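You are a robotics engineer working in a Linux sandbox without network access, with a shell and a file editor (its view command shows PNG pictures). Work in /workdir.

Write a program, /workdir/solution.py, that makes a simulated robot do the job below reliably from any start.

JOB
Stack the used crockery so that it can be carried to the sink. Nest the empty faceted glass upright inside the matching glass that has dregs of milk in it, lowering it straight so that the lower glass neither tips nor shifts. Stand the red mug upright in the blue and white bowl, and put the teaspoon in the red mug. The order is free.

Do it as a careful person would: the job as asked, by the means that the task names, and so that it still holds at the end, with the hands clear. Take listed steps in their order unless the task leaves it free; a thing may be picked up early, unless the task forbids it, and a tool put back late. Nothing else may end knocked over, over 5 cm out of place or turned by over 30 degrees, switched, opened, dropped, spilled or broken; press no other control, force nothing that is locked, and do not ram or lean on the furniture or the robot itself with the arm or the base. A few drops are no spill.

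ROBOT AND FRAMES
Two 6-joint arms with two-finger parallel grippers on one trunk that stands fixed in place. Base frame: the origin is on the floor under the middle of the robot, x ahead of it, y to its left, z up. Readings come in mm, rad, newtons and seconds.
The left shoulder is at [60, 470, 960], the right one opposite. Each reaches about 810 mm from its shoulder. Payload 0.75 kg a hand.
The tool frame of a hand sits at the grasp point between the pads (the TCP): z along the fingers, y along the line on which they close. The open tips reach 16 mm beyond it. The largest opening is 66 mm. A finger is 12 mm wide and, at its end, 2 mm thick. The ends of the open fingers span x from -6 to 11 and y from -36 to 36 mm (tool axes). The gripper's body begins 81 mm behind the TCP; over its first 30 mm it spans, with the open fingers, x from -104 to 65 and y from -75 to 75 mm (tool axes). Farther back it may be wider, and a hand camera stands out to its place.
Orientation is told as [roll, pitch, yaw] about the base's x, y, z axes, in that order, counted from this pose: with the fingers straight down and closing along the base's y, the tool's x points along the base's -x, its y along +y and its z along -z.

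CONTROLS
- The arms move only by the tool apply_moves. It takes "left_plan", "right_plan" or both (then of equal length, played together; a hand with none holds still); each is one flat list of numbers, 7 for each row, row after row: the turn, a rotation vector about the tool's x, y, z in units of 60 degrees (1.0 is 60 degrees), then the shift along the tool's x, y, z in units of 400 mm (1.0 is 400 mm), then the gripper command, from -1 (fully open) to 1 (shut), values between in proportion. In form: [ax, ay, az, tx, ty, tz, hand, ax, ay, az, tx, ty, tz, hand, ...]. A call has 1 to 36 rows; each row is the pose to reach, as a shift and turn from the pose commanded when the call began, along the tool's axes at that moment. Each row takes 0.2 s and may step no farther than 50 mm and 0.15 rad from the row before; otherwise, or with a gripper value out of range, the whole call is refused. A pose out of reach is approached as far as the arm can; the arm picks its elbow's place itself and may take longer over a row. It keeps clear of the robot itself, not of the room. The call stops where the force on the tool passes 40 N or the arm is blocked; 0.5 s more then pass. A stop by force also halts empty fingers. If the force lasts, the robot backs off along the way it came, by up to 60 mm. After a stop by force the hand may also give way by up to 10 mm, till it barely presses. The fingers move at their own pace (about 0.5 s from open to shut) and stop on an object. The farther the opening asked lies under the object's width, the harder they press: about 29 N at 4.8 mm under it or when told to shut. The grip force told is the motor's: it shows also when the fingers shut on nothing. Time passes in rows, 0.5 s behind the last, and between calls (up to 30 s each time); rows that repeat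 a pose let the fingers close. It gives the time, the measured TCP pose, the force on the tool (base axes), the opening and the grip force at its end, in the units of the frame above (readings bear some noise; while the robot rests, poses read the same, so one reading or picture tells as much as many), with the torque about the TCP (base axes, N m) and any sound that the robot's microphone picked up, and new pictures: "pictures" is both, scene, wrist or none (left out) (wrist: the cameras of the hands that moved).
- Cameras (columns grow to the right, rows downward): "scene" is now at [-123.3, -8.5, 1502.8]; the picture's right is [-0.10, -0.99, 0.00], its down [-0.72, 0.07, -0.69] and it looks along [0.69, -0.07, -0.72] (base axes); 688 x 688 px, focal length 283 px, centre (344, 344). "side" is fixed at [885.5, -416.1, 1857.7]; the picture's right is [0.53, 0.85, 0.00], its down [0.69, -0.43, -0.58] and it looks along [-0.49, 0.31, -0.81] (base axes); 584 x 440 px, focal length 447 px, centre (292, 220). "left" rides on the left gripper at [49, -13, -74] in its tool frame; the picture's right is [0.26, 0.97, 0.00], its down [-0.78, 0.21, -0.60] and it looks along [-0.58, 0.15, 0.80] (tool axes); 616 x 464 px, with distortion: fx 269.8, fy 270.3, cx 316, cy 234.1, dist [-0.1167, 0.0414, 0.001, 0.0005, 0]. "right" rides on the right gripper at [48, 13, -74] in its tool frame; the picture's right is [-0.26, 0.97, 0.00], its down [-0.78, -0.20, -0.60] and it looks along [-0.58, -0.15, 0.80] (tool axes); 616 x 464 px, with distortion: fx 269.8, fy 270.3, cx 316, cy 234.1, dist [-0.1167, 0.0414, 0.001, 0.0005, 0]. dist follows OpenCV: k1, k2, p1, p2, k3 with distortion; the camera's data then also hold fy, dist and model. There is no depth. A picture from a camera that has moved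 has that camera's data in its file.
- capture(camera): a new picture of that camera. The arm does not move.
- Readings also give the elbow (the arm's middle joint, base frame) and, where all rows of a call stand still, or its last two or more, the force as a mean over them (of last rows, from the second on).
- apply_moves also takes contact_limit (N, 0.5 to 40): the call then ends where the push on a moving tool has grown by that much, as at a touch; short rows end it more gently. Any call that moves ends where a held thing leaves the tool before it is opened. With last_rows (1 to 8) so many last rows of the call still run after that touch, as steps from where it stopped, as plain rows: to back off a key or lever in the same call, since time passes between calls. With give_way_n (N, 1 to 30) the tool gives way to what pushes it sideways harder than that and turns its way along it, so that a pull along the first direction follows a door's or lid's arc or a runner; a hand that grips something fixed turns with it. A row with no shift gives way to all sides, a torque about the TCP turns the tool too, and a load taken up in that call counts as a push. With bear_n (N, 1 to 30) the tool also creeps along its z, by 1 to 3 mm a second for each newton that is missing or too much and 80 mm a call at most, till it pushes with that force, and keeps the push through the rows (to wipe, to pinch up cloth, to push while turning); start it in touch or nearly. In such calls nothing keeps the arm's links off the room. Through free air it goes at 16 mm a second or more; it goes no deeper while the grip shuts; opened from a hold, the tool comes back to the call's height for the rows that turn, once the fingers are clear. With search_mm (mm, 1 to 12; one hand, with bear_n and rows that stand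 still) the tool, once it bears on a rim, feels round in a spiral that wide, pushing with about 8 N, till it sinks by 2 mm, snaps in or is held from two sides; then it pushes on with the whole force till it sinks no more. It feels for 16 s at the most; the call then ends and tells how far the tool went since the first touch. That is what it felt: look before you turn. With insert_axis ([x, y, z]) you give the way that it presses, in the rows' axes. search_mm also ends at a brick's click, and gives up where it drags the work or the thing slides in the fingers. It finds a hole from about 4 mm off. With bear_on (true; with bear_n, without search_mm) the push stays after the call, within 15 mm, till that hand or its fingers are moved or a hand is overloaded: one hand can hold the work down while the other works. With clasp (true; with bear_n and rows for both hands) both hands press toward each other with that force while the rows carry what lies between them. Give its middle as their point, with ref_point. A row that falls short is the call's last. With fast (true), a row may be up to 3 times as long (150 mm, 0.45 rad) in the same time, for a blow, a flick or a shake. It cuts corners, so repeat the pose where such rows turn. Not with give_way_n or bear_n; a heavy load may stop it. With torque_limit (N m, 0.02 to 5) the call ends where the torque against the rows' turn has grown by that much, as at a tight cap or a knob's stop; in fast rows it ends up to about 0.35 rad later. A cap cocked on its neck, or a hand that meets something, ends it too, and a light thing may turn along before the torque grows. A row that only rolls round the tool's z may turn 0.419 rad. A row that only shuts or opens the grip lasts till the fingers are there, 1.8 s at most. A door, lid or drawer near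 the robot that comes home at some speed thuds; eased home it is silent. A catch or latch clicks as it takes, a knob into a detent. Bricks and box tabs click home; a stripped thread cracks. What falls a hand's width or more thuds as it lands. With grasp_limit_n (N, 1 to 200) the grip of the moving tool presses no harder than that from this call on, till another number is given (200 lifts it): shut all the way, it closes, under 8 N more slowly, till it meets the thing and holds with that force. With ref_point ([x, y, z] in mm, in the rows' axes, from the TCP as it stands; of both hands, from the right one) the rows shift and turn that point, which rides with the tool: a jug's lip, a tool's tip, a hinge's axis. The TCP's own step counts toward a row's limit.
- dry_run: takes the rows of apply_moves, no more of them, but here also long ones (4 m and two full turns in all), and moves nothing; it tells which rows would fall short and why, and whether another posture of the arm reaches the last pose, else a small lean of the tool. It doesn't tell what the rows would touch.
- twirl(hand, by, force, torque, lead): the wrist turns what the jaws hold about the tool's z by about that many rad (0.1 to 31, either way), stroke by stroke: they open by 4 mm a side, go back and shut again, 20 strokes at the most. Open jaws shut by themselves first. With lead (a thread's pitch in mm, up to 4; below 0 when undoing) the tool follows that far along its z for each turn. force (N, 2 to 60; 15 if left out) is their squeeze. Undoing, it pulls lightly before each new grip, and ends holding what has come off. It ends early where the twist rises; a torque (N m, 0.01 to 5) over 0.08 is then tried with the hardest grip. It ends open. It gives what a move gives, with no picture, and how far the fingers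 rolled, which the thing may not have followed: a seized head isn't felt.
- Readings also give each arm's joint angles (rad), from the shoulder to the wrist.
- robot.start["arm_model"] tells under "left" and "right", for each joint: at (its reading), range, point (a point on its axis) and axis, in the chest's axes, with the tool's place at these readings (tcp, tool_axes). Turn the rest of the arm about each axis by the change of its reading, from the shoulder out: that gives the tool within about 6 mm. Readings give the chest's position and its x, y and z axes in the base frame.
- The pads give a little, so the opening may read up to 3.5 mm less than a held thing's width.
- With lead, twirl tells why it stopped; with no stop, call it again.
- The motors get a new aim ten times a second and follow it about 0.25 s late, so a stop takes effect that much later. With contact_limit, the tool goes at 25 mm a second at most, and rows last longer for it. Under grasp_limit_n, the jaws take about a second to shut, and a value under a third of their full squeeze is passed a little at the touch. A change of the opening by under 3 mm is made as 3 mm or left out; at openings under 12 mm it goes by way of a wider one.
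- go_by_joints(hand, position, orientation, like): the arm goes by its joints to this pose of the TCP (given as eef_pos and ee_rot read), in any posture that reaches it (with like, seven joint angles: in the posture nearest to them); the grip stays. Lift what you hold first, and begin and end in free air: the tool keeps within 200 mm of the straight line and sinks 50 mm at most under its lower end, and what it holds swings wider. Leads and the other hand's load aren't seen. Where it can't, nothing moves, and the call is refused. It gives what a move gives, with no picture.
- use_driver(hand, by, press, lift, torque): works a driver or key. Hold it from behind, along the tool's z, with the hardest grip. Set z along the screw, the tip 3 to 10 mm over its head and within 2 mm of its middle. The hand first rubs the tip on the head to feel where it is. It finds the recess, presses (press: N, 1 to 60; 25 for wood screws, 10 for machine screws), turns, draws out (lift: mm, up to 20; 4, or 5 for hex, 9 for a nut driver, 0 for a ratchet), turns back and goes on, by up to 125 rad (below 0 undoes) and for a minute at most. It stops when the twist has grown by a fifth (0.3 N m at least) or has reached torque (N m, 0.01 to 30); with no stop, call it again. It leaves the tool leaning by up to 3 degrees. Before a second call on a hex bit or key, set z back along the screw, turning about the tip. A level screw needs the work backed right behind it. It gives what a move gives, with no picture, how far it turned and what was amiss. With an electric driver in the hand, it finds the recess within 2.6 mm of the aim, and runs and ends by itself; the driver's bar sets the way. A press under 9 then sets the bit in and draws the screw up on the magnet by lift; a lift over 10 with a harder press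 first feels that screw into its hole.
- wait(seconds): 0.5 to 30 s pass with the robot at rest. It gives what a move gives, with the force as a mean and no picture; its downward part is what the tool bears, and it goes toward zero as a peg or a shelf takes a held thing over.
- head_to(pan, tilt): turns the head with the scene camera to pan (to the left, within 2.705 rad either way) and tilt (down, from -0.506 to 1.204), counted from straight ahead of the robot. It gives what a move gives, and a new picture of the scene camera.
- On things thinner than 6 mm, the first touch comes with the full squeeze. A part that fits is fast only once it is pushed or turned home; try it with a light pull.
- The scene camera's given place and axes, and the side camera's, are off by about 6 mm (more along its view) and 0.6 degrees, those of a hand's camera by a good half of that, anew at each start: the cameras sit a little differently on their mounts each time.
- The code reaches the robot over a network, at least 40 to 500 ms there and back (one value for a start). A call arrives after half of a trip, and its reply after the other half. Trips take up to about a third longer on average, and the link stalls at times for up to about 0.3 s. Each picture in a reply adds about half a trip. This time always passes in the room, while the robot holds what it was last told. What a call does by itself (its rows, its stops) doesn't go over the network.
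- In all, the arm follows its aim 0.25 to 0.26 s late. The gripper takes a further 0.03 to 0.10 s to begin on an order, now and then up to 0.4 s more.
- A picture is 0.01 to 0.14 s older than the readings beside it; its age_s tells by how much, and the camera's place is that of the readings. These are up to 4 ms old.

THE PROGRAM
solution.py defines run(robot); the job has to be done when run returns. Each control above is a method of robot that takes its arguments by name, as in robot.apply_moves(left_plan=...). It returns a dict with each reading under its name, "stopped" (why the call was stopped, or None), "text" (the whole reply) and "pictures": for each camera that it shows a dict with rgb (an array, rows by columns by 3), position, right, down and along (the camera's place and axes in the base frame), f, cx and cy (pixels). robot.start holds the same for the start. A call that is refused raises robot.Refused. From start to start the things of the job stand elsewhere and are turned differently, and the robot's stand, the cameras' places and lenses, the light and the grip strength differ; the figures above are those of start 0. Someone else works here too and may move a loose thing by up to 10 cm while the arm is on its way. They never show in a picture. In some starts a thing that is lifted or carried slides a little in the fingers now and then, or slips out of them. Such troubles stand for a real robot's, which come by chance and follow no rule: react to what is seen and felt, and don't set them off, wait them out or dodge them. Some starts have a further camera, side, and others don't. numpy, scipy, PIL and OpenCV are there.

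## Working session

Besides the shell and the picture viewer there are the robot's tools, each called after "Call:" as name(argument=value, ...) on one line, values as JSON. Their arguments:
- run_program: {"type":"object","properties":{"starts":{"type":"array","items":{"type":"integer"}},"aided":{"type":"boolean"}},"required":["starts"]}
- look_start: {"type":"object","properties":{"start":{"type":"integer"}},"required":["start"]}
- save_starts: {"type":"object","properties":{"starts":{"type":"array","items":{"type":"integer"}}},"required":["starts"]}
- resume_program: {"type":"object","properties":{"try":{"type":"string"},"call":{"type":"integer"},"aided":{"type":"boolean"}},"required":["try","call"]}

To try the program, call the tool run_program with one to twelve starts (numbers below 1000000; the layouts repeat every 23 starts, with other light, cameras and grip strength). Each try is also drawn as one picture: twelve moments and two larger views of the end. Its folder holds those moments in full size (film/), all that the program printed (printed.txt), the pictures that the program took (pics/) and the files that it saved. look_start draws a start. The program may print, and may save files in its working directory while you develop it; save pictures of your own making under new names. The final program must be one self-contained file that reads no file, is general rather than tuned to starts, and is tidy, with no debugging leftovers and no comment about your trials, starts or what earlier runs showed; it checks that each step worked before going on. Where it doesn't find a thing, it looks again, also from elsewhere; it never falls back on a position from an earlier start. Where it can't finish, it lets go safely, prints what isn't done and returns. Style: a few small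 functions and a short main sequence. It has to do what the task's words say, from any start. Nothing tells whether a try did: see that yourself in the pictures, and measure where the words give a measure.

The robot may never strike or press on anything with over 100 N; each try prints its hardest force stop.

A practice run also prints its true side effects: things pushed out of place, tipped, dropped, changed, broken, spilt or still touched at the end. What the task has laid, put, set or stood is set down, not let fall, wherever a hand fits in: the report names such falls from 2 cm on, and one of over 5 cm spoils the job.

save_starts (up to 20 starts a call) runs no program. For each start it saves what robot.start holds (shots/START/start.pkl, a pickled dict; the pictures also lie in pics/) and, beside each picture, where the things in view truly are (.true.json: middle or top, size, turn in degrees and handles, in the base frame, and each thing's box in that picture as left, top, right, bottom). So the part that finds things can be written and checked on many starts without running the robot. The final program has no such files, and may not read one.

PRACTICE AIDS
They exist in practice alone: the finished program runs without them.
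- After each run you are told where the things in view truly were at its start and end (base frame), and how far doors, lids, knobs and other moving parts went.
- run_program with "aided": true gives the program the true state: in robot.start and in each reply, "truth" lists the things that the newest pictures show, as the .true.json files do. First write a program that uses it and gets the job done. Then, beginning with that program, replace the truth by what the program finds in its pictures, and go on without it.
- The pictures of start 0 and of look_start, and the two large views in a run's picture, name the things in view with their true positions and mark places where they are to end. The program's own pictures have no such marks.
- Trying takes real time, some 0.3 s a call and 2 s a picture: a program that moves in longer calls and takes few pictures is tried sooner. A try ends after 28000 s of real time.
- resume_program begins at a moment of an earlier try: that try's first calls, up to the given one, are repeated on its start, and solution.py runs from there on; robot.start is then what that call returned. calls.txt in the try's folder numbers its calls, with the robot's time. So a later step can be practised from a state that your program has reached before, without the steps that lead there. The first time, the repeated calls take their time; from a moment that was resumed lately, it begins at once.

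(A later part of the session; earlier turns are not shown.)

```bash
cd /workdir && sed -n 480,900p core.py
```

```text
    poses = poses_at(points[size:-size, size:-size]) @ turns(5)[np.argmax(scores, 0)]
    return peaks(np.max(scores, 0), poses, int(40 / step))


def find_edge(view):
    """Where the counter begins: its front is lighter than the cupboard under it."""
    points = level_grid((350, 0), (200, 300), COUNTER - 38, 3)
    rows = np.ma.median(np.ma.masked_invalid(view.sample(points, (0, 0.5, 0.5))), 1)
    return points[(rows[2:] - rows[:-2]).argmax() + 1, 0, 0]


# ---------------------------------------------------------------- the things

STANDING = np.array([5, 5, 1e-3, 1e-5, 1e-5, 1e-5])
CLOSE_BY = np.array([5, 5, 3, 1e-5, 1e-5, 1e-5])
LOOSE = np.array([4, 4, 3, 4 * DEG, 4 * DEG, 1e-5])
PINCHED = np.array([2, 0.6, 3, 1.5 * DEG, 3 * DEG, 1 * DEG])


@dataclass(eq=False)
class Vessel:
    """A round piece of crockery. Its pose is that of the middle of its rim, with x toward a
    handle; its levels are the rim's heights on the counter and in the vessel that it goes into.
    The fingers pinch so much of its wall, and on its side it lies at so many degrees."""
    name: str
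    rings: tuple
    levels: tuple
    tint: tuple = None
    milk: bool = False
    handle: bool = False
    pinch: float = 0.0
    depth: float = 0.0
    lying: float = 90.0
    pose: np.ndarray = None
    gaps, sink, leeway, strip = (1.0, 14.0), 0, 14, 310

    def __post_init__(self):
        self.ring, self.height, self.opaque = self.rings[0], self.levels[0], self.tint is not None
        self.lying_level = (self.ring.radius + 1) * np.sin(self.lying * DEG)
        self.posts = np.array([(0, 0, 0, self.ring.radius + 3)] + [(55, 0, -8, 25)] * self.handle)

    def outline(self):
        rays = spokes(16)
        body = np.r_[rays * (self.ring.radius + 3), rays * self.ring.radius - UP * self.height]
        return np.r_[body, [(78, 0, -15), (78, 0, -60)]] if self.handle else body

    def is_raised(self, rim):
        return rim[2, 3] > COUNTER + self.height + 7

    def looks_right(self, view, rim):
        """Whether the vessel with this rim has the colour, or the milk or none, that it should."""
        if self.opaque:
            wall = [spokes(36) * (self.ring.radius + 1 - 0.1 * depth) - UP * depth for depth in (0, 3, 10, 25)]
            least = 0.7 if self.ring.score(view, rim) > 0.9 else 1
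            return (view.sample(carry(rim, wall), self.tint) > least).any(0).mean() > 0.15
        pool = level_grid(rim[:2, 3], 4 * max(1, view.pixel_size(rim[:3, 3])), MILK_LEVEL, 1.5)
        milk = MILK.score(view, poses_at(pool)).max() > 0.45
        stacked = max(self.ring.score(view, poses_at(pool + UP * rise)).max() for rise in (102, 106)) > 0.4
        return np.isfinite(view.sample(pool)).any() and (milk or stacked) == (self.milk or self.is_raised(rim))

    def candidates(self, view, middle, reach):
        """Poses round a point at which the view shows such a vessel, the likeliest first."""
        step = max(1.5, 0.7 * view.pixel_size(middle))
        rims = poses_at(level_grid(middle, reach, middle[2], step))
        score = self.ring.score(view, rims)
        if self.milk:
            score += cv2.dilate(MILK.score(view, raised(rims, MILK_LEVEL - middle[2])), np.ones((7, 7)))
        return [rim for _, rim in sorted(peaks(score, rims, int(30 / step)),
                                         key=lambda peak: -peak[0] - 0.35 * self.looks_right(view, peak[1]))]

    def askew_candidates(self, view, middle):
        """The same for a vessel that lies with its mouth toward the camera, or leans in the bowl."""
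        half, toward, tops = self.height / 2, heading(view.camera[:3, 3] - middle), []
        level = self.lying_level - half * np.cos(self.lying * DEG)
        rests = list(itertools.product([level], [150], range(-70, 71, 10), [self.lying]))
        if self.opaque:
            rests += itertools.product([self.levels[-1] - half], [60], range(0, 360, 15), range(15, 60, 10))
        for level, reach, yaw, lean in rests:
            rims = (poses_at(level_grid(middle, reach, COUNTER + level, 2.5))
                    @ (turn_z(toward + yaw * DEG) @ turn_y(lean * DEG) @ pose(UP * half)))
            tops += peaks(self.ring.score(view, rims), rims, 10, count=2)
        tops = sorted(tops, key=lambda peak: -peak[0])[:12]
        rims = [self.best_of(view, rim @ scattered(LOOSE, 2)) for _, rim in tops]
        return sorted(rims, key=lambda rim: -self.score(view, rim))

    def lying_axis(self, view, middle):
        """The pose, with x along its axis, at which the view shows a tinted wall lying, or None."""
        points = level_grid(middle, 150, COUNTER + self.lying_level, 3)
        tinted = cv2.blur(np.float32(view.sample(points, self.tint) > 1), (23, 23))
        axis = pose(points.reshape(-1, 3)[tinted.argmax()])
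        rays = np.tile(np.roll(spokes(24), 1, 1), (6, 1))
        along = np.repeat(np.linspace(-0.49, 0.49, 6), 24)[:, None] * (self.height, 0, 0)
        for spread in (2, 0.5, 0.15):
            axes = axis @ scattered((8, 8, 0, 0, 0, 50 * DEG), spread)
            eyes = carry_all(inv(axes), view.camera[:3, 3])
            facing = eyes @ rays.T / norm(eyes[:, 1:], axis=1, keepdims=True)
            on, beside = (view.sample(carry_all(axes, along + rays * (self.ring.radius + out)), self.tint) > 1
                          for out in (0, 6))
            scores = np.average(on, 1, facing > 0.2) - np.average(beside, 1, abs(facing) < 0.3)
            axis = axes[scores.argmax()]
        return axis if scores.max() > 0.6 else None

    def score(self, view, rims):
        return sum(ring.score(view, rims) for ring in self.rings)

    def best_of(self, view, rims, handicaps=0):
        return rims[np.argmax(self.score(view, rims) - handicaps)]

    def measure(self, view, near, doubt=STANDING):
        """The exact pose close to this one, or None if the view does not show the vessel there."""
        if is_askew(near):
            return self.measure_askew(view, near)
        for level in sorted(self.levels, key=lambda level: abs(COUNTER + level - near[2, 3])):
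            if (rim := self.measure_at(view, near, level, doubt)) is not None:
                return rim
        return None

    def measure_at(self, view, near, level, doubt=STANDING):
        loose = level > self.height
        middles = [view.behind(near[:3, 3], COUNTER + level + rise) for rise in ((0, 4, 8) if loose else (0,))]
        rims = np.concatenate([poses_at(level_grid(at, 12, at[2], 1)).reshape(-1, 4, 4) for at in middles])
        rim = rims[self.ring.score(view, rims).argmax()] @ turn_z(heading(near[:, 0]))
        if loose and self.opaque:
            rim = self.best_of(view, rim @ scattered(LOOSE * (0.3, 0.3, 1, 1, 1, 1), 2))
        rim, agreement = fit_rim(view, self.rings[:2], rim, LOOSE if loose else doubt)
        return rim if agreement > (0.6 if loose or self.handle else 0.45) and self.is_raised(rim) == loose else None

    def measure_askew(self, view, near):
        rim, agreement = fit_rim(view, self.rings, self.best_of(view, near @ scattered(LOOSE, 2.5)), LOOSE)
        if rim[2, 2] < np.cos(68 * DEG):
            rim[:3, 3] = view.behind(rim[:3, 3], COUNTER + self.lying_level)
        lip, within = view.sample(carry(rim, [spokes(36) * self.ring.radius * share for share in (0.95, 0.5)]))
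        is_base = self.opaque and (lip < within - 0.3).mean() > 0.45
        return rim if agreement > (0.7 if self.opaque else 0.55) and not is_base else None

    def measure_held(self, view, tool, hold, gap):
        """The vessel's pose in the hand, where it may have slid from this hold; None if it is not there."""
        def best_near(tool):
            rim = self.best_of(view, tool @ scattered(PINCHED, 2.5) @ hold)
            return self.best_of(view, tool @ scattered(PINCHED, 0.7) @ inv(tool) @ rim)

        slides = np.array([0, 7, 14, 21])
        rims = np.array([best_near(raised(tool, -slide)) for slide in slides])
        rim, agreement = fit_rim(view, self.rings, self.best_of(view, rims, 0.02 * slides), LOOSE)
        return inv(tool) @ rim if agreement > 0.45 else None

    def has_moved(self, view):
        """Whether the little that shows past a load rules out the vessel's place, or fits another far better."""
        ring, level = (MILK, MILK_LEVEL) if self.milk else (self.ring, self.pose[2, 3])
        points = level_grid(self.pose[:2, 3], 102, level, 1.5)
        contrast = ring.contrast(view, poses_at(points)[:, :, None], spokes(90))
        support = np.nansum(np.clip(contrast, -0.3, 1) - 0.2, -1)
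        in_place = norm((points - self.pose[:3, 3])[..., :2], axis=-1) < 8
        return support[in_place].max() < max(support.max() - 13, -0.6)

    def turned(self, views, rim):
        """The rim's pose, turned so that its x points to where the views show a handle."""
        if not self.handle:
            return rim
        bow = np.array([(50, 0, -15), (60, 0, -16), (68, 0, -23), (72, 0, -35), (70, 0, -50), (60, 0, -66)])
        rims = rim @ turns(4)
        points = np.array([[carry(T, bow + (0, aside, 0)) for T in rims] for aside in (0, 13, -13)])
        score = 0
        for view in views:
            on, left, right = np.clip(np.nan_to_num(view.sample(points, self.tint)) - 0.6, 0, 0.6)
            score = score + np.maximum(on - np.maximum(left, right), 0).mean(1)
        return rims[score.argmax()]

    def grasps(self, side):
        """Ways to pinch the wall at the rim, as (cost, tool pose in the vessel's frame). A glass
        has to be held so that the camera sees its floor."""
        for azimuth, facing, tilt in itertools.product(range(-165, 181, 15), (1, -1), range(-40, 51, 10)):
            averted = (facing > 0) == (side == "left")
            if abs(azimuth) > 50 if self.handle else 20 * averted <= tilt <= 40:
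                yield (((tilt - 5) / 22) ** 2 + 0.5 * (tilt < 0) + 0.3 * averted,
                       turn_z(azimuth * DEG) @ pose((self.ring.radius, 0, -self.pinch / 2 * np.cos(tilt * DEG)))
                       @ turn_z(facing * np.pi / 2) @ FINGERS_DOWN @ turn_y(tilt * DEG)
                       @ pose((-3.5, 0, self.pinch / 2 - 16)))

    def seats(self, target):
        """Poses at rest in the target."""
        seat = pose((-6.5 * self.handle, 0, COUNTER + self.levels[1]))
        return pose((*target.pose[:2, 3], 0)) @ turns(15) @ seat

    def is_in(self, view, target):
        """Whether the view shows the vessel upright in the target."""
        rim = self.measure_at(view, self.seats(target)[0], self.levels[1])
        if rim is None or rim[2, 2] < np.cos(9.5 * DEG):
            return False
        self.pose = self.turned([view], rim)
        return True


@dataclass(eq=False)
class Spoon:
    """The teaspoon. Its pose is that of the counter under its middle, with x toward its bowl."""
    pose: np.ndarray = None
    name, height, opaque = "teaspoon", 0.0, True
    gaps, sink, depth, leeway, strip = (0.8, 14.0), 8, -3, 18, 220
    posts = np.array([(-55, 0, 14, 20), (-20, 0, 14, 20), (15, 0, 14, 20), (50, 0, 14, 24)])

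    def outline(self):
        return np.array([(x, y * half, z) for x, half in ((-72, 6), (-25, 6), (20, 10), (47, 16), (72, 6))
                         for y in (-1, 1) for z in (0, 14)])

    def looks_right(self, view, T):
        return True

    def candidates(self, view, middle, reach):
        return [T for _, T in match_spoon(view, middle, reach)]

    def measure(self, view, near, doubt=STANDING):
        for spread in (2.5, 0.5):
            poses = near @ scattered((4, 2, 0, 0, 0, 2 * DEG), spread)
            scores = sharpness(view, poses, spoon_edges(), 0.3, 0.65)
            near, score = max(zip(poses, scores), key=lambda pair: pair[1].sum())
        return near if (score > (0.78, 0.6)).all() else None

    def measure_held(self, view, tool, hold, gap):
        """The hold as the handle's end shows it; None if the spoon has slid or swung away from this one."""
        if gap < 5.3:  # Held on edge or by the neck, the handle does not show its end.
            return hold
        out = np.r_[spokes(24)[6:19], [(0, 1, 0), (0, -1, 0)] * 4]
        middles = np.r_[[(-65, 0, 3)] * 13, np.linspace((-62, 0, 3), (-50, 0, 3.5), 8)]
        holds = hold @ poses_at(level_grid((0, 0), (7, 2), 0, 1 / 3)).reshape(-1, 4, 4)
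        scores = sharpness(view, tool @ holds, np.array([[middles + 4.3 * out], [out]]), 0.5, 0.4)
        return holds[scores.argmax()] if scores.max() > 0.66 else None

    def turned(self, views, T):
        return T

    def grasps(self, side):
        """Ways to pinch the handle by its edges: near its end, best with fingers that lean toward
        the bowl, or at the raised neck, where they may lean to any side."""
        ways = [(-30, 0, 0), (-48, 0, 0), *itertools.product([0], (0, 180), range(-30, 31, 15))]
        for (along, facing, aside), lean in itertools.product(ways, range(-50, 41, 5)):
            height = 5 * abs(np.sin(lean * DEG)) + AJAR / 2 * abs(np.sin(aside * DEG))
            near_end = ((lean - 25) / 30) ** 2 + 3 * (along < -40)
            yield (near_end if along else 4 + (lean / 40) ** 2 + (aside / 20) ** 2,
                   pose((along, 0, height)) @ turn_z(facing * DEG) @ FINGERS_DOWN @ turn_y(-lean * DEG)
                   @ turn_x(aside * DEG) @ pose((-3.5, 0, -16)))

    def seats(self, target):
        """Poses with the tip on the mug's floor, so steep that the fingers are over its mouth too."""
        return np.concatenate([pose(carry(target.pose, -UP * 45)) @ turns(15) @ pose((11, 0, -44))
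                               @ turn_y(pitch * DEG) @ pose((-70, 0, -9)) for pitch in (80, 74)])

    def is_in(self, view, target):
        """Whether the view shows sharp edges in the mug's mouth, besides the edge of its floor."""
        mouth, eye = level_grid((0, 0), 40, 0, 1.0), carry(inv(target.pose), view.camera[:3, 3])
        floor = norm((eye + (mouth - eye) * (1 + MUG_FLOOR.depth / eye[2]))[..., :2], axis=-1)
        grey = view.sample(carry(target.pose, mouth))
        sharp = abs(cv2.GaussianBlur(grey, (0, 0), 1) - cv2.GaussianBlur(grey, (0, 0), 2)) > 0.045
        return sharp[(norm(mouth, axis=-1) < 31) & (abs(floor - MUG_FLOOR.radius) > 8)].mean() > 0.045


# ---------------------------------------------------------------- hands

WIDE_OPEN, AJAR = 66.0, 28.0
APPROACH = 28.0
CLEAR_OF_ALL = COUNTER + 160
SAG = np.array([0.0, 0.014, -0.002, 0.0, 0.003, 0.0])
SLACK = np.array([0.002, 0.015, 0.006, 0.0025, 0.0035, 0.003])


class Hand:
    """One arm. Its moves take true poses and allow for the slack that friction gives the joints."""

    def __init__(self, robot, side, edge):
        self.robot, self.side, self.reply = robot, side, robot.start
        self.aim, self.opening, self.sag = self.read, WIDE_OPEN, SAG
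        self.load = self.hold = None
        self.open_pictures = [robot.start["pictures"][side]]
        self.told_mount = inv(self.read) @ View(self.open_pictures[0]).camera
        self.survey = Survey(side, self.told_mount, edge)

    @property
    def read(self):
        T = pose(self.reply[self.side + "_eef_pos"])
        T[:3, :3] = Rotation.from_euler("xyz", self.reply[self.side + "_ee_rot"]).as_matrix()
        return T @ FINGERS_DOWN

    @property
    def joints(self):
        return inverse(self.side, self.read)

    @property
    def tool(self):
        return self.survey.tool(self.joints)

    @property
    def gap(self):
        return self.reply[self.side + "_finger_gap"]

    def room(self, T):
        """How far the tightest joint stays from the end of its working range at this pose."""
        joints = self.survey.joints(T)
        return np.minimum(joints - JOINT_LOW, JOINT_HIGH - joints).min(-1)

    def turning(self, start, end):
        """The most that any joint turns between these poses."""
        return abs(self.survey.joints(end) - self.survey.joints(start)).max(-1)

    def within_reach(self, T):
        """The pose, drawn level toward the shoulder as far as the arm's length asks for."""
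        x, y, z = wrist(self.side, T).T
        excess = np.maximum(1 - np.sqrt(np.maximum(WRIST_REACH ** 2 - z * z, 0)) / np.hypot(x, y), 0)
        return poses_at(np.transpose(-excess * np.array([x, y, 0 * z]))) @ T

    def send(self, aims):
        """Command these poses in turn, and check that the arm was not stopped and kept its load."""
        path = [self.aim]
        for aim in aims:
            start, change = path[-1], difference(aim, path[-1])
            count = int(max(norm(change[:3]) / 45, norm(change[3:]) / 0.145)) + 1
            path += [nudged(start, change * (i + 1) / count) for i in range(count)]
        for first in range(1, len(path), 36):
            rows = inv(self.aim) @ np.array(path[first:first + 36])
            plan = [np.r_[turn_of(row) / (60 * DEG), row[:3, 3] / 400, 1 - 2 * self.opening / WIDE_OPEN]
                    for row in rows]
            try:
                self.reply = self.robot.apply_moves(**{self.side + "_plan": np.ravel(plan).tolist()})
            except self.robot.Refused as refusal:
                raise Trouble(f"the {self.side} arm refuses a move: {refusal}") from None
            self.aim = self.read if self.reply["stopped"] else self.aim @ rows[-1]
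            if self.load and not self.load.gaps[0] < self.gap < self.load.gaps[1]:
                lost, self.load, self.sag = self.load, None, SAG
                lost.pose = pose((*(self.tool @ self.hold)[:2, 3], COUNTER + lost.height))
                raise Trouble(f"the {lost.name} is not between the fingers")
            if self.reply["stopped"]:
                raise Trouble(f"the {self.side} arm {self.reply['stopped']}")

    def trailing(self, lag, start, end):
        """How far the joints trail their aim after going from start to end, given how far they did before."""
        weight = np.array([0, 0.03 * end[1], 0, 0, 0, 0])
        return np.clip(lag - 20 * (end - start), self.sag - SLACK, self.sag + SLACK + weight)

    def follow(self, path):
        """Go through these true poses, aiming each joint ahead by as much as it will trail."""
        start = last = self.joints
        lag, aims = last - inverse(self.side, self.aim), []
        for joints in np.minimum([self.survey.joints(T) for T in path], JOINT_HIGH + 0.06):
            lag = self.trailing(lag, last, joints)
            aims += [forward(self.side, q - lag) for q in ([joints] if aims else [last, joints])]
            last = joints
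        self.send(aims + aims[-1:])
        self.sag = self.sag + 0.7 * (abs(last - start) > 0.002) * np.clip(self.joints - last, -0.02, 0.02)

    def lowest(self, T):
        """The height of the lowest point of the load, or else of the fingertips, at this pose."""
        points = carry(self.hold, self.load.outline()) if self.load else [(0, 0, 16)]
        return carry(T, points)[:, 2].min()

    def at_height(self, T, floor):
        return self.within_reach(raised(T, floor - self.lowest(T)))

    def lifted(self, T, floor):
        return self.at_height(T, max(floor, self.lowest(T)))

    def arc(self, target):
        """The tool poses from here to the target if all joints turn evenly."""
        start, end = self.joints, self.survey.joints(target)
        count = int(max(abs(end - start).sum() / 0.14, norm((target - self.tool)[:3, 3]) / 25)) + 1
        return [self.survey.tool(joints) for joints in np.linspace(start, end, count + 1)]

    def route(self, target):
        """That arc, bent so that the load goes straight and leans no more than at its ends."""
        arc = self.arc(target)
        for T, between in zip(arc, np.linspace(arc[0], target, len(arc))):
            T = pose(turn=np.cross(T[:3, :3] @ between[2, :3], UP)) @ T
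            yield pose(((between - T) @ self.hold)[:3, 3]) @ T

    def swing(self, target):
        """Move along the arc to a pose, but never lower than at the lower end."""
        target = self.within_reach(target)
        floor = min(self.lowest(self.tool), self.lowest(target))
        self.follow([self.lifted(T, floor) for T in self.arc(target)[1:]])

    def slide(self, target, step=12.0):
        """Move in a straight line, by so many mm a row."""
        start = self.tool
        change = difference(target, start)
        count = int(max(norm(change[:3]) / step, norm(change[3:]) / 0.05)) + 1
        self.follow([nudged(start, change * (i + 1) / count) for i in range(count)])

    def settle(self, target):
        """Slide to a pose in free air, and correct what is left over."""
        for _ in range(3):
            self.slide(target)
            if norm(difference(target, self.tool) * (1, 1, 0.5, 80, 80, 40)) < 1.3:
                break

    def lower(self, target):
        """Go straight down toward a pose in ever shorter moves till the hand is borne and stays
        behind, and stop pressing; gives the height over that pose at which it ends."""
        def joints_at(height):
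            return self.survey.joints(raised(target, height))

        def aim_at(*heights):
            self.send([forward(self.side, joints_at(height) - lag) for height in heights])
            return (self.tool - target)[2, 3]

        self.slide(raised(self.tool, -6), 3)
        lag, pressed = self.joints - inverse(self.side, self.aim), -6
        height = left = (self.tool - target)[2, 3]
        while left > 1.5 and pressed < (4 if self.load and left < 25 else 7):
            step = np.clip(left / 4.5, 3, 8)
            lag = self.trailing(lag, joints_at(height), joints_at(height - step))
            height -= step
            sunk = left - (left := aim_at(height + step / 2, height, height))
            pressed = 0 if sunk > step / 2 else pressed + step - sunk
        return aim_at(height + pressed) if pressed > 2 else left

    def grip(self, opening):
        self.opening = opening
        self.send([self.aim] * 3)

    def let_go(self):
        self.load, self.sag = None, SAG
        self.grip(AJAR)
```

```bash
cd /workdir && sed -n 900,1330p core.py
```

```text
    def look(self):
        """Take a picture: empty, the hand learns from it where it is, else how it holds its load."""
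        picture = self.robot.capture(camera=self.side)["pictures"][self.side]
        if self.opening == WIDE_OPEN and len(self.open_pictures) < 4:
            self.open_pictures.append(picture)
            self.survey.mount = calibrate_mount(self.open_pictures, self.told_mount)
        view = hand_view(picture, self.tool, self.survey.mount, self.gap)
        if self.load is None:
            self.survey.add(view, self.joints)
            return view
        if (hold := self.load.measure_held(view, self.tool, self.hold, self.gap)) is None:
            raise Trouble(f"the {self.load.name} does not show in the hand")
        self.hold = hold
        if self.load.opaque:
            view.hide(carry(self.tool @ hold, self.load.outline()))
        return view

    def lookout(self, point, distance, spin=0.0, toward=None):
        """The steepest pose within easy reach from which the fingers point at this point; given a
        heading, one that slants toward that, if the arm can take it."""
        def easiest(bearing, least_tilt):
            return max((pose(point) @ turn_z(bearing) @ FINGERS_DOWN @ turn_y(-tilt * DEG) @ turn_z(spin)
                        @ pose(-UP * distance) for tilt in range(least_tilt, 56, 5)),
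                       key=lambda T: min(self.room(T), 0.15))

        if toward is None or self.room(best := easiest(toward, 35)) < -0.15:
            best = easiest(heading(point - shoulder(self.side)), 0)
        return self.lifted(best, CLEAR_OF_ALL)

    def park(self):
        home = pose(shoulder(self.side) + (230, 0, 210)) @ FINGERS_DOWN
        if norm(difference(home, self.tool) * (1, 1, 1, 200, 200, 200)) > 50:
            self.swing(home)

    def calibrate(self):
        """Look at the counter from several poses till the pictures fit together."""
        for ahead, aside, distance, spin in ((90, 90, 230, 0), (120, 110, 190, 0.3), (130, 90, 190, -0.6),
                                             (150, 150, 200, 0), (160, 200, 180, 0.5), (120, 180, 220, 0)):
            y = shoulder(self.side)[1]
            self.swing(self.lookout(np.array([self.survey.edge + ahead, y - np.sign(y) * aside, COUNTER]),
                                    distance, spin))
            self.look()
            if len(self.survey.matches) > 1:
                return True
        raise Trouble(f"the {self.side} camera cannot make out the counter")


# ---------------------------------------------------------------- planning

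HAND_BALLS = np.array([(3.5, side * y, z, radius) for side in (1, -1) for y, z, radius in
                       ((20, -10, 10), (25, -30, 17), (29, -50, 24), (55, -85, 28))]
                      + [(0, 0, -85, 28), (49, 0, -80, 22), (-50, 0, -110, 35), (-85, 0, -112, 33),
                         (0, 0, -150, 45), (0, 0, -200, 45)])
TOO_TIGHT = 10.0  # The cost of a pose that is taken only where there is no other way.


def offsets(points, things):
    """How far each point lies beside and above each of the upright posts that enclose the things."""
    apart = points[..., None, :] - np.concatenate([carry(thing.pose, thing.posts[:, :3]) for thing in things])
    radii = np.concatenate([thing.posts[:, 3] for thing in things])
    return np.hypot(apart[..., 0], apart[..., 1]) - radii, apart[..., 2]


def clearance(points, things):
    """How far each point is from the nearest of the things."""
    return np.hypot(*np.maximum(offsets(points, things), 0)).min(-1)


def headroom(balls, T, things, margin, spare=0):
    """How far balls that ride on a pose have to rise to pass over the counter, and with so much to
    spare over all things within a margin."""
    points, radii = carry(T, balls[:, :3]), balls[:, 3:]
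    aside, above = offsets(points, things)
    return (radii - np.where(aside < radii + margin, above - spare, points[:, 2:] - COUNTER)).max()


def as_balls(points):
    return np.c_[points, np.zeros(len(points))]


def before_mouth(T):
    """The pose of a toppled vessel moved toward its mouth: the fingers cannot come down on it as it is."""
    return T @ pose(UP * APPROACH) if is_askew(T) else T


def hover_height(thing, goal, others):
    """From how far over a goal a thing has to come down straight."""
    return 14 + headroom(as_balls(thing.outline()), goal, others, 10)


def pose_costs(hand, poses, others, rise=0):
    """How awkward it is for the hand to come down by this rise to each pose; infinite if it cannot."""
    room = np.min([hand.room(poses), hand.room(raised(poses, max(rise, APPROACH))),
                   hand.room(hand.within_reach(raised(poses, 110))) + 0.1], 0)
    balls = HAND_BALLS[:, :3] @ poses[:, :3, :3].swapaxes(1, 2) + poses[:, None, :3, 3]
    gap = (np.minimum(clearance(balls, others), balls[..., 2] - COUNTER + 5) - HAND_BALLS[:, 3]).min(1)
    cost = np.interp(room, (-0.12, 0.1, 0.3), (5, 0.8, 0)) + np.maximum(20 - gap, 0) / 10
    return np.where((room < -0.12) | (gap < 0), np.inf, cost + TOO_TIGHT * ((room < 0.03) | (gap < 4)))


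def way_to(hand, goal, others):
    """The tool poses that bring the load over a goal: low over the counter till something stands near
    its way, and from there so high that it passes even if it slides down in the fingers."""
    balls = np.r_[HAND_BALLS, as_balls(carry(hand.hold, hand.load.outline()))]
    path, floor = [hand.tool], hand.lowest(hand.tool)
    for T in hand.route(goal @ inv(hand.hold)):
        reached = hand.at_height(T, floor)
        margin = min(12 + 0.3 * norm(((reached - path[0]) @ hand.hold)[:2, 3]), 50)
        needed = 22 + floor + headroom(balls, reached, others, margin, spare=20)
        while floor < needed - 2:
            floor = min(floor + 25, needed)
            path.append(hand.at_height(path[-1], floor))
        path.append(hand.at_height(T, floor))


def best_goal(hand, goals, others):
    """The pose among these to which the hand brings its load most easily, with no joint turning over."""
    tools = goals @ inv(hand.hold)
    costs = pose_costs(hand, tools, others, hover_height(hand.load, goals[0], others))
    costs += 0.2 * hand.turning(hand.tool, tools)
    for goal in goals[np.argsort(costs)[:np.isfinite(costs).sum()]]:
        way = way_to(hand, goal, others)
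        if hand.turning(way[:-1], way[1:]).max() < 1.5:
            return goal
    raise Trouble(f"the {hand.side} hand cannot bring the {hand.load.name} where it is to go")


def plan(kitchen, thing, target):
    """The hand and grasp for a thing, and if it has to be taken anew on its way, the stopovers for that.
    A grasp counts for less each time it is tried, and a flat one holds only for a short way."""
    others, seats = kitchen.others(thing), thing.seats(target)
    ways = [(hand, grasp, cost) for hand in kitchen.hands for cost, grasp in thing.grasps(hand.side)]
    attitudes = np.array([[grasp[:3, :3]] for _, grasp, _ in ways])
    tries = sum(norm(attitudes - old[:3, :3], axis=(2, 3)) < 0.45 for old in kitchen.tried[thing])
    flat = attitudes[..., 2, 2] > -np.cos(46 * DEG)

    def costs(poses, rise=0):
        return np.array([cost / 2 + pose_costs(hand, poses @ grasp, others, rise) for hand, grasp, cost in ways])

    take = costs(np.array([thing.pose, before_mouth(thing.pose)])).max(1, keepdims=True) + tries ** 2
    leave = costs(seats, hover_height(thing, seats[0], others)).min(1, keepdims=True) + TOO_TIGHT * flat
    if (direct := take + leave).min() >= TOO_TIGHT and len(places := kitchen.free_places(thing)):
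        stop, distance = costs(places), norm((places - thing.pose)[:, :2, 3], axis=1)
        turning = np.array([hand.turning(thing.pose @ grasp, places @ grasp) for hand, grasp, _ in ways])
        relayed = take + stop + (distance + 40 * turning) / np.where(flat, 50, 200) + (stop + leave).min(0)
        if relayed.min() < direct.min():
            best = relayed.min(1).argmin()
            return *ways[best][:2], places[relayed[best] < relayed.min() + 0.5]
    if direct.min() == np.inf:
        raise Trouble(f"no hand can take the {thing.name} where it stands")
    return *ways[direct.argmin()][:2], None


# ---------------------------------------------------------------- the job

class Kitchen:
    """The hands, and what is known of the counter and the things on it."""

    def __init__(self, robot, things):
        self.robot, self.things, self.tried = robot, things, {thing: [] for thing in things}
        self.edge = find_edge(View(robot.head_to(pan=0.0, tilt=0.8)["pictures"]["scene"]))
        self.hands = [Hand(robot, side, self.edge) for side in ("left", "right")]

    def others(self, thing):
        return [other for other in self.things if other is not thing and other.pose is not None]

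    def hand_near(self, point, liked=None):
        """The hand to look at a point with; the other one gets out of its way."""
        nearest = min(self.hands, key=lambda hand: norm(point - shoulder(hand.side)))
        hand = liked if liked and norm(point - shoulder(liked.side)) < 700 else nearest
        self.make_way_for(hand)
        return hand

    def make_way_for(self, hand):
        for other in self.hands:
            if other is not hand:
                other.park()

    def overview(self):
        """The head camera's view, with the empty hands out of its way."""
        self.make_way_for(next((hand for hand in self.hands if hand.load), None))
        return View(self.robot.capture(camera="scene")["pictures"]["scene"])

    def spot(self, view, thing):
        """Poses along the counter at which this view may show a thing, the likeliest first."""
        for other in self.others(thing) if isinstance(thing, Spoon) else ():
            view.hide(carry(other.pose, other.outline() * 1.2))
        middle = np.array([self.edge + thing.strip / 2, 0, COUNTER + thing.height])
        return thing.candidates(view, middle, (thing.strip / 2, 600))[:3]

    def get_bearings(self):
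        """Spot all things roughly, and have each hand learn its true geometry."""
        view = self.overview()
        for thing in self.things:
            thing.pose = next(iter(self.spot(view, thing)), None)
        return all(hand.calibrate() for hand in self.hands)

    def guesses(self, thing):
        """Points round which to look for a thing: its last place, then ever less likely ones."""
        if thing.pose is not None:
            yield thing.pose[:3, 3]
        yield from (T[:3, 3] for T in self.spot(self.overview(), thing))
        for ahead, y in itertools.product(range(70, thing.strip - 80, 140), range(-500, 501, 200)):
            yield np.array([self.edge + ahead, y, COUNTER + thing.height])

    def free_places(self, thing):
        """Poses in which a thing could stand on the counter, well clear of the others."""
        points = level_grid((self.edge + 130, 0), (80, 400), COUNTER + thing.height, 40)
        places = (poses_at(points.reshape(-1, 1, 3)) @ turns(30)).reshape(-1, 4, 4)
        outlines = np.array([carry(T, thing.outline()) for T in places])
        on_strip = (abs(outlines[..., 0] - self.edge - 130) < 105).all(1)
        return places[on_strip & (clearance(outlines, self.others(thing)).min(1) > 30)]


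def refind(view, thing, doubt=STANDING):
    """Whether the view shows a thing close to where it was, and if so, take its exact pose."""
    if (found := thing.measure(view, thing.pose, doubt)) is not None:
        thing.pose = found
    return found is not None


def locate(kitchen, thing, liked):
    """Find a thing with an empty hand's camera and measure it from close by; gives that hand and its view."""
    for guess, spin in zip(kitchen.guesses(thing), itertools.cycle((0, 0.7, 0, -0.7))):
        hand = kitchen.hand_near(guess, liked)
        hand.swing(hand.lookout(guess, 200, spin))
        wide = hand.look()
        for near in thing.candidates(wide, guess, 130)[:3]:
            near = thing.measure(wide, near)
            if near is None or near[0, 3] > kitchen.edge + thing.strip or not thing.looks_right(wide, near):
                continue
            hand.swing(hand.lookout(near[:3, 3], 130, 1.2 if hand.side == "right" else -1.2))
            close = hand.look()
            if (found := thing.measure(close, near)) is not None:
                thing.pose = thing.turned([wide, close], found)
                return hand, close
    if isinstance(thing, Vessel) and thing.pose is not None:
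        return locate_toppled(kitchen, thing, liked)
    raise Trouble(f"the {thing.name} is nowhere to be seen")


def locate_toppled(kitchen, vessel, liked):
    """The same for a vessel that may have toppled near its last place, which is looked at from all sides."""
    point = np.r_[vessel.pose[:2, 3], COUNTER]
    hands = sorted(kitchen.hands, key=lambda hand: hand is not liked)
    for liked, bearing in itertools.product(hands, (0, 1.3, -1.3, np.pi)):
        hand = kitchen.hand_near(point, liked)
        hand.swing(hand.lookout(point, 220, toward=heading(point - shoulder(hand.side)) + bearing))
        wide = hand.look()
        for near in vessel.askew_candidates(wide, point)[:3]:
            near = vessel.measure(wide, near)
            if near is None or clearance(near[:3, 3], kitchen.others(vessel)) < 5:
                continue
            hand.swing(hand.lookout(near[:3, 3] - UP * 20, 160, toward=heading(-near[:, 2])))
            close = hand.look()
            if (found := vessel.measure(close, near)) is not None:
                vessel.pose = vessel.turned([wide, close], found)
                return hand, close
    hand = kitchen.hand_near(point)
    hand.swing(hand.lookout(point, 220))
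    if vessel.opaque and (axis := vessel.lying_axis(hand.look(), point)) is not None:
        swivel(kitchen, vessel, axis)
        raise Trouble(f"the {vessel.name} lay with its mouth out of reach")
    raise Trouble(f"the {vessel.name} is nowhere to be seen")


def swivel(kitchen, vessel, axis):
    """Turn the far end of a lying vessel toward the robot, with the open fingers astride it."""
    middle, along = axis[:3, 3], heading(axis[:, 0])
    hand = kitchen.hand_near(middle)
    steep = hand.lookout(middle, 30)
    aside = np.arctan(np.tan(along - heading(middle - shoulder(hand.side) / 2)))
    half_turn = np.copysign(np.pi, aside)
    spins = (heading(steep[:, 0]) - along) % half_turn - np.linspace(0, 1.1 * half_turn - aside, 35)
    way = pose(middle, turn_of(steep)) @ [turn_z(spin) @ pose((-3.5, 0, -30)) for spin in spins.clip(-2.9, 2.9)]
    if np.isinf(pose_costs(hand, way, kitchen.others(vessel))).any():
        raise Trouble(f"there is no room to turn the {vessel.name}")
    hand.swing(hand.lifted(way[0], CLEAR_OF_ALL))
    hand.settle(raised(way[0], 35))
    if hand.lower(way[0]) < 15:
        hand.follow(raised(way, -10))
    hand.slide(hand.lifted(hand.tool, CLEAR_OF_ALL))
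    vessel.pose = pose((*middle[:2], COUNTER + vessel.height))


def come_down_on(hand, thing, grasp):
    """Bring the fingers down round a thing while watching it; gives how far they stay short of the grasp."""
    for move, height in ((hand.swing, 95), (hand.slide, 50)):
        move(hand.within_reach(raised(thing.pose @ grasp, height)))
        if not refind(hand.look(), thing, CLOSE_BY):
            raise Trouble(f"the {thing.name} is no longer where it was")
    hand.grip(AJAR)
    hand.settle(raised(thing.pose @ grasp, APPROACH))
    return hand.lower(raised(thing.pose @ grasp, -thing.sink)) - thing.sink


def reach_into(hand, vessel, grasp):
    """The same for a toppled vessel, to whose rim the fingers come from before its mouth."""
    before = before_mouth(vessel.pose) @ grasp
    hand.swing(hand.lifted(before, CLEAR_OF_ALL))
    hand.grip(AJAR)
    hand.settle(raised(before, APPROACH))
    if hand.lower(before) > 6:
        raise Trouble(f"something stands in the way to the {vessel.name}")
    hand.settle(vessel.pose @ grasp)
    return (inv(vessel.pose) @ hand.tool - grasp)[2, 3]


def pick_up(hand, thing, grasp):
    """Take a thing, and see that it comes along."""
    short = (reach_into if is_askew(thing.pose) else come_down_on)(hand, thing, grasp)
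    if short > 8:
        raise Trouble(f"the fingers do not get round the {thing.name}")
    hand.grip(0)
    hand.load, hand.hold = thing, inv(raised(grasp, short))
    hand.slide(raised(hand.tool, 15), 3)
    hand.look()


def carry_to(kitchen, hand, goal):
    hand.follow(way_to(hand, goal, kitchen.others(hand.load))[1:])


def hover(kitchen, hand, goals):
    """Bring the load over the easiest of these goals, anew if it slides in the fingers on the way;
    gives that goal and the view from there."""
    for _ in range(3):
        hold, goal = hand.hold, best_goal(hand, goals, kitchen.others(hand.load))
        carry_to(kitchen, hand, goal)
        view = hand.look()
        if norm(turn_of(hand.hold @ inv(hold))) < 3 * DEG:
            return goal, view
    raise Trouble(f"the {hand.load.name} keeps sliding in the fingers")


def set_down(kitchen, hand, goal, leeway):
    """Lower the load straight till it is borne, let go if that is at about the goal, and withdraw."""
    thing, target = hand.load, goal @ inv(hand.hold)
    hand.settle(hand.within_reach(raised(target, hover_height(thing, goal, kitchen.others(thing)))))
    if hand.lower(raised(target, -thing.depth)) - thing.depth > leeway:
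        raise Trouble(f"the {thing.name} does not come to rest where it should")
    thing.pose = goal
    withdraw(hand)


def withdraw(hand):
    hand.let_go()
    hand.slide(raised(hand.tool, 25), 5)
    hand.slide(hand.lifted(hand.tool, CLEAR_OF_ALL))
    hand.grip(WIDE_OPEN)


def put(kitchen, thing, target):
    """Put a thing into its target, or at least nearer to it; tells whether it is in."""
    recover(kitchen)
    saw_target, view = locate(kitchen, target, None)
    if is_askew(target.pose):
        raise Trouble(f"the {target.name} does not stand upright")
    if thing.is_in(view, target):
        return True
    saw_thing, _ = locate(kitchen, thing, saw_target)
    hand, grasp, stopovers = plan(kitchen, thing, target)
    if hand is not saw_target and stopovers is None:
        _, view = locate(kitchen, target, hand)
    if hand is not saw_thing:
        locate(kitchen, thing, hand)
    kitchen.make_way_for(hand)
    kitchen.tried[thing].append(grasp)
    pick_up(hand, thing, grasp)
    if stopovers is not None:
        set_down(kitchen, hand, hover(kitchen, hand, stopovers)[0], thing.leeway)
        return False
    refind(view, target)  # The hand has since learnt better from where it took that view.
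    seat, view = hover(kitchen, hand, thing.seats(target))
    if target.has_moved(view):
        raise Trouble(f"the {target.name} is no longer where it was")
    set_down(kitchen, hand, seat, thing.leeway)
    hand.swing(hand.lookout(target.pose[:3, 3], 160))
    refind(view := hand.look(), target)
    return thing.is_in(view, target)


def recover(kitchen):
    """After trouble, put back what is still held and bring the hands clear."""
    for hand in kitchen.hands:
        if thing := hand.load:
            carry_to(kitchen, hand, thing.pose)
            set_down(kitchen, hand, thing.pose, 35)
        if hand.opening < WIDE_OPEN or hand.lowest(hand.tool) < CLEAR_OF_ALL - 10:
            withdraw(hand)


def step_back(kitchen):
    recover(kitchen)
    kitchen.make_way_for(None)
    return True


def persist(tries, step, *arguments):
    """Repeat a step till it tells that it worked; tells whether it did."""
    for _ in range(tries):
        try:
            if step(*arguments):
                return True
        except (Trouble, ValueError) as trouble:  # A fit to a useless picture raises the latter.
            print(f"Trouble: {trouble}.")
    return False


def run(robot):
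    glass = Vessel("empty glass", (GLASS_RIM, GLASS_LEDGE, GLASS_FLOOR), (90, 117), pinch=21, depth=-3, lying=78)
    milk_glass = Vessel("glass with milk", (GLASS_RIM, GLASS_LEDGE), (90,), milk=True)
    mug = Vessel("red mug", (MUG_RIM, MUG_FLOOR), (95, 109), tint=RED, handle=True, pinch=27, depth=14)
    bowl = Vessel("bowl", (BOWL_RIM,), (68,), tint=BLUE)
    spoon = Spoon()
    kitchen = Kitchen(robot, [bowl, mug, milk_glass, glass, spoon])
    persist(2, kitchen.get_bearings)
    for thing, target in ((glass, milk_glass), (mug, bowl), (spoon, mug)):
        if not persist(7, put, kitchen, thing, target):
            print(f"Not done: the {thing.name} is not in the {target.name}.")
    if not persist(3, step_back, kitchen):
        print("Not done: the hands are not clear.")
```

```bash
cd /workdir; ls runs | tail -8; cat t47.py; python t47.py 036_start1 222 242 2>&1 | cut -c1-220; grep -n "" runs/036_start1/log.txt | tail -60 | cut -c1-220
```

```text
034_start20
034_start4
034_start6
034_start9
035_start96
036_start1
036_start12
036_start5
import sys
from harness import *
from core import *
V=load(sys.argv[1])
for m in V.moves:
    if int(sys.argv[2])<=m[0]<=int(sys.argv[3]):
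        r=m[3]
        side='left' if 'left_plan' in m[2] else 'right'
        print(m[0],m[1],r.get('time'),r.get(side+'_eef_pos'),r.get(side+'_finger_gap'),r.get(side+'_gripper_force'),r.get(side+'_contact_force'),r.get('stopped'))
        if len(sys.argv)>4 and side+'_plan' in m[2]:
            P=m[2][side+'_plan'].reshape(-1,7);print((P*[60,60,60,400,400,400,1]))
222 apply_moves 696.8 [246.5, -256.7, 1292.0] 65.9 0.1 [2.2, 5.8, 4.1] None
223 apply_moves 702.8 [353.2, -403.8, 1336.8] 65.9 0.0 [-11.0, -3.6, -1.1] None
224 capture None None None None None None
225 apply_moves 709.3 [343.7, -388.5, 1341.6] 65.9 0.1 [11.9, 5.8, 0.0] None
226 apply_moves 715.1 [383.9, -429.8, 1109.2] 65.9 0.1 [7.3, 7.3, -1.5] None
227 capture None None None None None None
228 apply_moves 723.2 [381.9, -431.9, 1189.0] 65.9 0.1 [-5.1, 1.1, 3.3] None
229 apply_moves 725.5 [382.7, -457.9, 1129.8] 65.9 0.1 [11.5, 1.7, -5.1] None
230 apply_moves 726.8 [377.8, -448.2, 1142.4] 65.9 0.0 [11.7, 4.2, -1.9] None
231 apply_moves 731.8 [255.4, -467.3, 1025.5] 65.9 0.1 [-3.7, -8.8, -1.2] None
232 capture None None None None None None
233 apply_moves 736.7 [249.6, -532.9, 1077.6] 65.9 0.0 [0.6, 12.3, -0.5] None
234 apply_moves 737.8 [245.5, -529.1, 1077.4] 65.9 0.0 [-1.6, -16.8, 0.4] None
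235 capture None None None None None None
236 apply_moves 741.6 [246.8, -527.7, 1081.5] 65.9 0.0 [6.8, 9.4, 0.9] None
237 apply_moves 745.0 [240.2, -499.6, 1026.5] 65.9 0.0 [-1.3, 0.8, 2.7] stopped in row 15 (right hand): the force on the tool passed its limit at 40 N (the readings are from after the stop); the commanded pose is now the
238 apply_moves 746.5 [244.7, -425.8, 1083.7] 65.9 0.1 [-1.6, -8.9, 2.8] None
239 apply_moves 748.4 [308.1, 400.4, 1190.7] 65.9 0.1 [-8.3, 5.1, -10.3] None
240 capture None None None None None None
241 apply_moves 753.4 [305.4, 397.1, 1119.5] 65.9 0.1 [11.0, -2.1, 7.8] None
242 capture None None None None None None
189: v74 c252 red mug: a=1.00 [ 416.   225.5 1015. ] yaw -0 tilt 0.0 d [-0.   0.4  0. ] | err [ 1.  -0.5  0.5] true yaw -90.0 tilt 0
190: v75 c254 red mug: a=1.00 [ 415.1  225.9 1015. ] yaw 0 tilt 0.0 d [-0.8  0.5 -0. ] | err [ 0.1 -0.1  0.5] true yaw -90.0 tilt 0
191:  located red mug [ 415.1  225.9 1015. ] yaw -92 tilt 0.0 | err [ 0.1 -0.1  0.5] true yaw -90.0 tilt 0
192: v76 c258 red mug: a=1.00 [ 415.4  226.  1015.8] yaw -92 tilt 0.0 d [0.3 0.  0.8] | err [ 0.4 -0.   1.3] true yaw -90.0 tilt 0
193: v77 c260 red mug: a=1.00 [ 415.5  226.  1015.5] yaw -92 tilt 0.0 d [ 0.1  0.1 -0.3] | err [0.5 0.  1. ] true yaw -90.0 tilt 0
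194:   lower c272 left 0.2 gap 28.1 off [-0.5 -0.7] 16:22.6/5 .. 1:8.2/5 -2:3.8/6 -5:2.9/8 -8:2.1/10 -11:1.4/11 -5:0.2/1
195: v78 c275 HELD red mug: a=1.00 [ 409.   228.6 1020.9] yaw -93 tilt 4.6 hold [  5.2 -34.8  -6.6] chg [-4.8  3.5 -1.4 -0.9  5.3 -0.7] | err [ 0.4  3.6 -1.6] true yaw -89.0 tilt 5
196:   STOP 276 stopped in row 7 (left hand): the held thing left the tool; the commanded pose is now the measured one
197:Trouble: the red mug is not between the fingers.
198:  let go 0.0 None
199: v79 c283 bowl: a=1.00 [303.  397.7 988. ] yaw -0 tilt 0.0 d [-0.6  0.7  0. ] | err [-1.  -0.3 -0. ] true yaw 148.0 tilt 0
200: v80 c285 bowl: a=0.99 [302.9 398.1 988. ] yaw -0 tilt 0.0 d [-0.1  0.4 -0. ] | err [-1.1  0.1 -0. ] true yaw 148.0 tilt 0
201:  located bowl [302.9 398.1 988. ] yaw -0 tilt 0.0 | err [-1.1  0.1 -0. ] true yaw 148.0 tilt 0
202:  IS_IN v80 red mug False 0.34 [ 406.4  228.9 1015. ] yaw 0 tilt 0.0 False
203: v81 c289 red mug: a=1.00 [ 397.8  216.  1015. ] yaw -0 tilt 0.0 d [-0.1  0.2  0. ] | err [ 0.3 -0.8  0.5] true yaw -110.0 tilt 0
204: v82 c291 red mug: a=1.00 [ 397.4  216.5 1015. ] yaw -0 tilt 0.0 d [-0.4  0.5 -0. ] | err [-0.1 -0.3  0.5] true yaw -110.0 tilt 0
205:  located red mug [ 397.4  216.5 1015. ] yaw -108 tilt 0.0 | err [-0.1 -0.3  0.5] true yaw -110.0 tilt 0
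206:PLAN t854 red mug left tilt 0 [-0.6  0.2  1.5  0.   1.4 -0.5]  [ 1.2  0.   0.  -2.3  0.4 -1.3] [-0.8 -0.1  0.7] 70
207: v83 c294 red mug: a=1.00 [ 397.8  216.5 1015.3] yaw -108 tilt 0.0 d [ 0.3 -0.   0.3] | err [ 0.3 -0.4  0.8] true yaw -110.0 tilt 0
208: v84 c296 red mug: a=1.00 [ 397.7  216.5 1015.3] yaw -108 tilt 0.0 d [-0.1  0.   0. ] | err [ 0.2 -0.4  0.8] true yaw -110.0 tilt 0
209:   lower c306 left 0.9 gap 28.1 off [1.1 0.5] 17:21.8/6 .. 11:15.3/7 7:11.2/7 4:8.5/7 1:5.8/6 -2:3.9/6 -5:0.9/6
210: v85 c309 HELD red mug: a=1.00 [ 399.5  217.3 1023.5] yaw -107 tilt 2.5 hold [  3.3 -37.6  -5.8] chg [-0.2  0.7  4.3 -2.2 -1.3 -1.6] | err [-1.  -1.9  1. ] true yaw -107.0 tilt 2
211: v80 c309 bowl: a=0.99 [302.9 398.1 988. ] yaw -0 tilt 0.0 d [-0.  0. -0.] | err [-1.1  0.1 -0. ] true yaw 148.0 tilt 0
212:   STOP 310 stopped in row 7 (left hand): the held thing left the tool; the commanded pose is now the measured one
213:Trouble: the red mug is not between the fingers.
214:  let go 0.0 None
215: v86 c317 bowl: a=1.00 [302.9 397.6 988. ] yaw -0 tilt 0.0 d [-0.5  0.5  0. ] | err [-1.1 -0.4 -0. ] true yaw 148.0 tilt 0
216: v87 c319 bowl: a=0.97 [302.8 398.  988. ] yaw 0 tilt 0.0 d [-0.1  0.5 -0. ] | err [-1.2  0.  -0. ] true yaw 148.0 tilt 0
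217:  located bowl [302.8 398.  988. ] yaw 0 tilt 0.0 | err [-1.2  0.  -0. ] true yaw 148.0 tilt 0
218:  IS_IN v87 red mug False 0.36 [ 389.8  235.1 1015. ] yaw 0 tilt 0.0 False
219: v88 c323 red mug: a=1.00 [ 400.   266.2 1015. ] yaw 0 tilt 0.0 d [0.7 0.6 0. ] | err [ 0.5 -1.   0.5] true yaw -107.0 tilt 0
220: v89 c325 red mug: a=1.00 [ 399.7  266.5 1015. ] yaw -0 tilt 0.0 d [-0.4  0.2  0. ] | err [ 0.1 -0.7  0.5] true yaw -107.0 tilt 0
221:  located red mug [ 399.7  266.5 1015. ] yaw -104 tilt 0.0 | err [ 0.1 -0.7  0.5] true yaw -107.0 tilt 0
222:PLAN t923 red mug left tilt 0 [-0.5  0.   1.7  0.   1.4 -1. ]  [ 1.2  0.   0.  -2.3  0.4 -1.3] [-0.8 -0.1  0.7] 86
223: v90 c328 red mug: a=1.00 [ 399.8  266.6 1015.6] yaw -104 tilt 0.0 d [0.2 0.2 0.6] | err [ 0.3 -0.6  1.1] true yaw -107.0 tilt 0
224: v91 c330 red mug: a=0.40 None  | err [50.9 77.5  1.1] true yaw -108.0 tilt 0
225:Trouble: the red mug is no longer where it was.
226:  let go 65.9 None
227: v92 c337 bowl: a=1.00 [303.1 397.9 988. ] yaw -0 tilt 0.0 d [-0.2 -0.6  0. ] | err [-0.9 -0.1 -0. ] true yaw 148.0 tilt 0
228: v93 c339 bowl: a=0.99 [303. 398. 988.] yaw -0 tilt 0.0 d [-0.1  0.1 -0. ] | err [-1.  0. -0.] true yaw 148.0 tilt 0
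229:  located bowl [303. 398. 988.] yaw -0 tilt 0.0 | err [-1.  0. -0.] true yaw 148.0 tilt 0
230:  IS_IN v93 red mug False 0.36 [ 399.8  266.6 1015.6] yaw -104 tilt 0.0 False
231: v94 c342 red mug: a=1.00 [ 349.5  188.9 1015. ] yaw 0 tilt 0.0 d [ 0.2 -0.2 -0.6] | err [ 0.6 -0.2  0.5] true yaw -108.0 tilt 0
232: v95 c344 red mug: a=1.00 [ 349.4  188.8 1015. ] yaw 0 tilt 0.0 d [-0.1 -0.   0. ] | err [ 0.5 -0.2  0.5] true yaw -108.0 tilt 0
233:  located red mug [ 349.4  188.8 1015. ] yaw -108 tilt 0.0 | err [ 0.5 -0.2  0.5] true yaw -108.0 tilt 0
234:PLAN t977 red mug left tilt 0 [-0.8  0.   1.7  0.   1.4 -1.8]  [ 1.2  0.   0.  -2.3  0.4 -1.3] [-0.7 -0.1  0.7] 104
235: v96 c347 red mug: a=1.00 [ 349.4  188.5 1015.9] yaw -108 tilt 0.0 d [-0.  -0.3  0.9] | err [ 0.5 -0.6  1.4] true yaw -108.0 tilt 0
236: v97 c349 red mug: a=1.00 [ 349.5  188.7 1016. ] yaw -108 tilt 0.0 d [0.1 0.2 0.1] | err [ 0.6 -0.3  1.5] true yaw -108.0 tilt 0
237:   lower c361 left -0.3 gap 28.1 off [1.  0.1] 20:23.1/5 .. 11:13.9/3 8:10.1/5 5:8.1/6 2:5.2/6 -1:2.0/5 -4:-0.3/5
238: v98 c364 HELD red mug: a=0.98 [ 348.9  189.  1025.3] yaw -108 tilt 2.0 hold [  3.9 -37.   -9.6] chg [ 0.4  1.3  1.7 -1.3 -0.6 -0.2] | err [ 1.4 -2.1 -0.2] true yaw -107.0 tilt 2
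239: v93 c364 bowl: a=0.99 [303. 398. 988.] yaw -0 tilt 0.0 d [-0. -0. -0.] | err [-1.  0. -0.] true yaw 148.0 tilt 0
240:  carried c365 t1018 lowest 105 off [-0.5 -1.1] [-0.4 -0.5  1.9  0.   1.7 -2.2]
241: v99 c366 HELD red mug: a=0.95 [ 298.6  403.4 1118.9] yaw -61 tilt 0.5 hold [  2.9 -36.6  -8.5] chg [-1.   0.4  1.1 -0.1  0.2  0.5] | err [-0.7 -1.3  1.4] true yaw -56.0 tilt 1
242:  MOVED? v99 bowl False sum -16.4 seen 21 at [0 0]
243:   lower c385 left 0.2 gap 5.2 off [-0.6 -2.6] 79:74.8/4 .. 7:10.7/18 4:9.7/23 1:7.0/22 -2:4.2/26 -5:1.9/26 -8:0.2/28
244:  let go 5.2 [ 299.   401.  1015.9] yaw -60 tilt 1.3
245: v100 c391 bowl: a=1.00 [304.4 398.2 988. ] yaw -0 tilt 0.0 d [1.4 0.2 0. ] | err [-1.6 -0.8 -0. ] true yaw 147.0 tilt 0
246:  located red mug [ 295.5  400.4 1026.3] yaw -48 tilt 6.6 | err [-6.8 -2.5 -1.2] true yaw -52.0 tilt 7
247:  IS_IN v100 red mug True 1.0 [ 295.5  400.4 1026.3] yaw -48 tilt 6.6 [('facet', 398, -177, 957, 78), ('facet', 485, -308, 965, 0), ('mug', 314, 388, 980, 7), ('cerea', 306, 399, 954, 0), ('teasp', 267, 196, 927, 0)]
248:END t 1066.6 calls 393 real 1488
```

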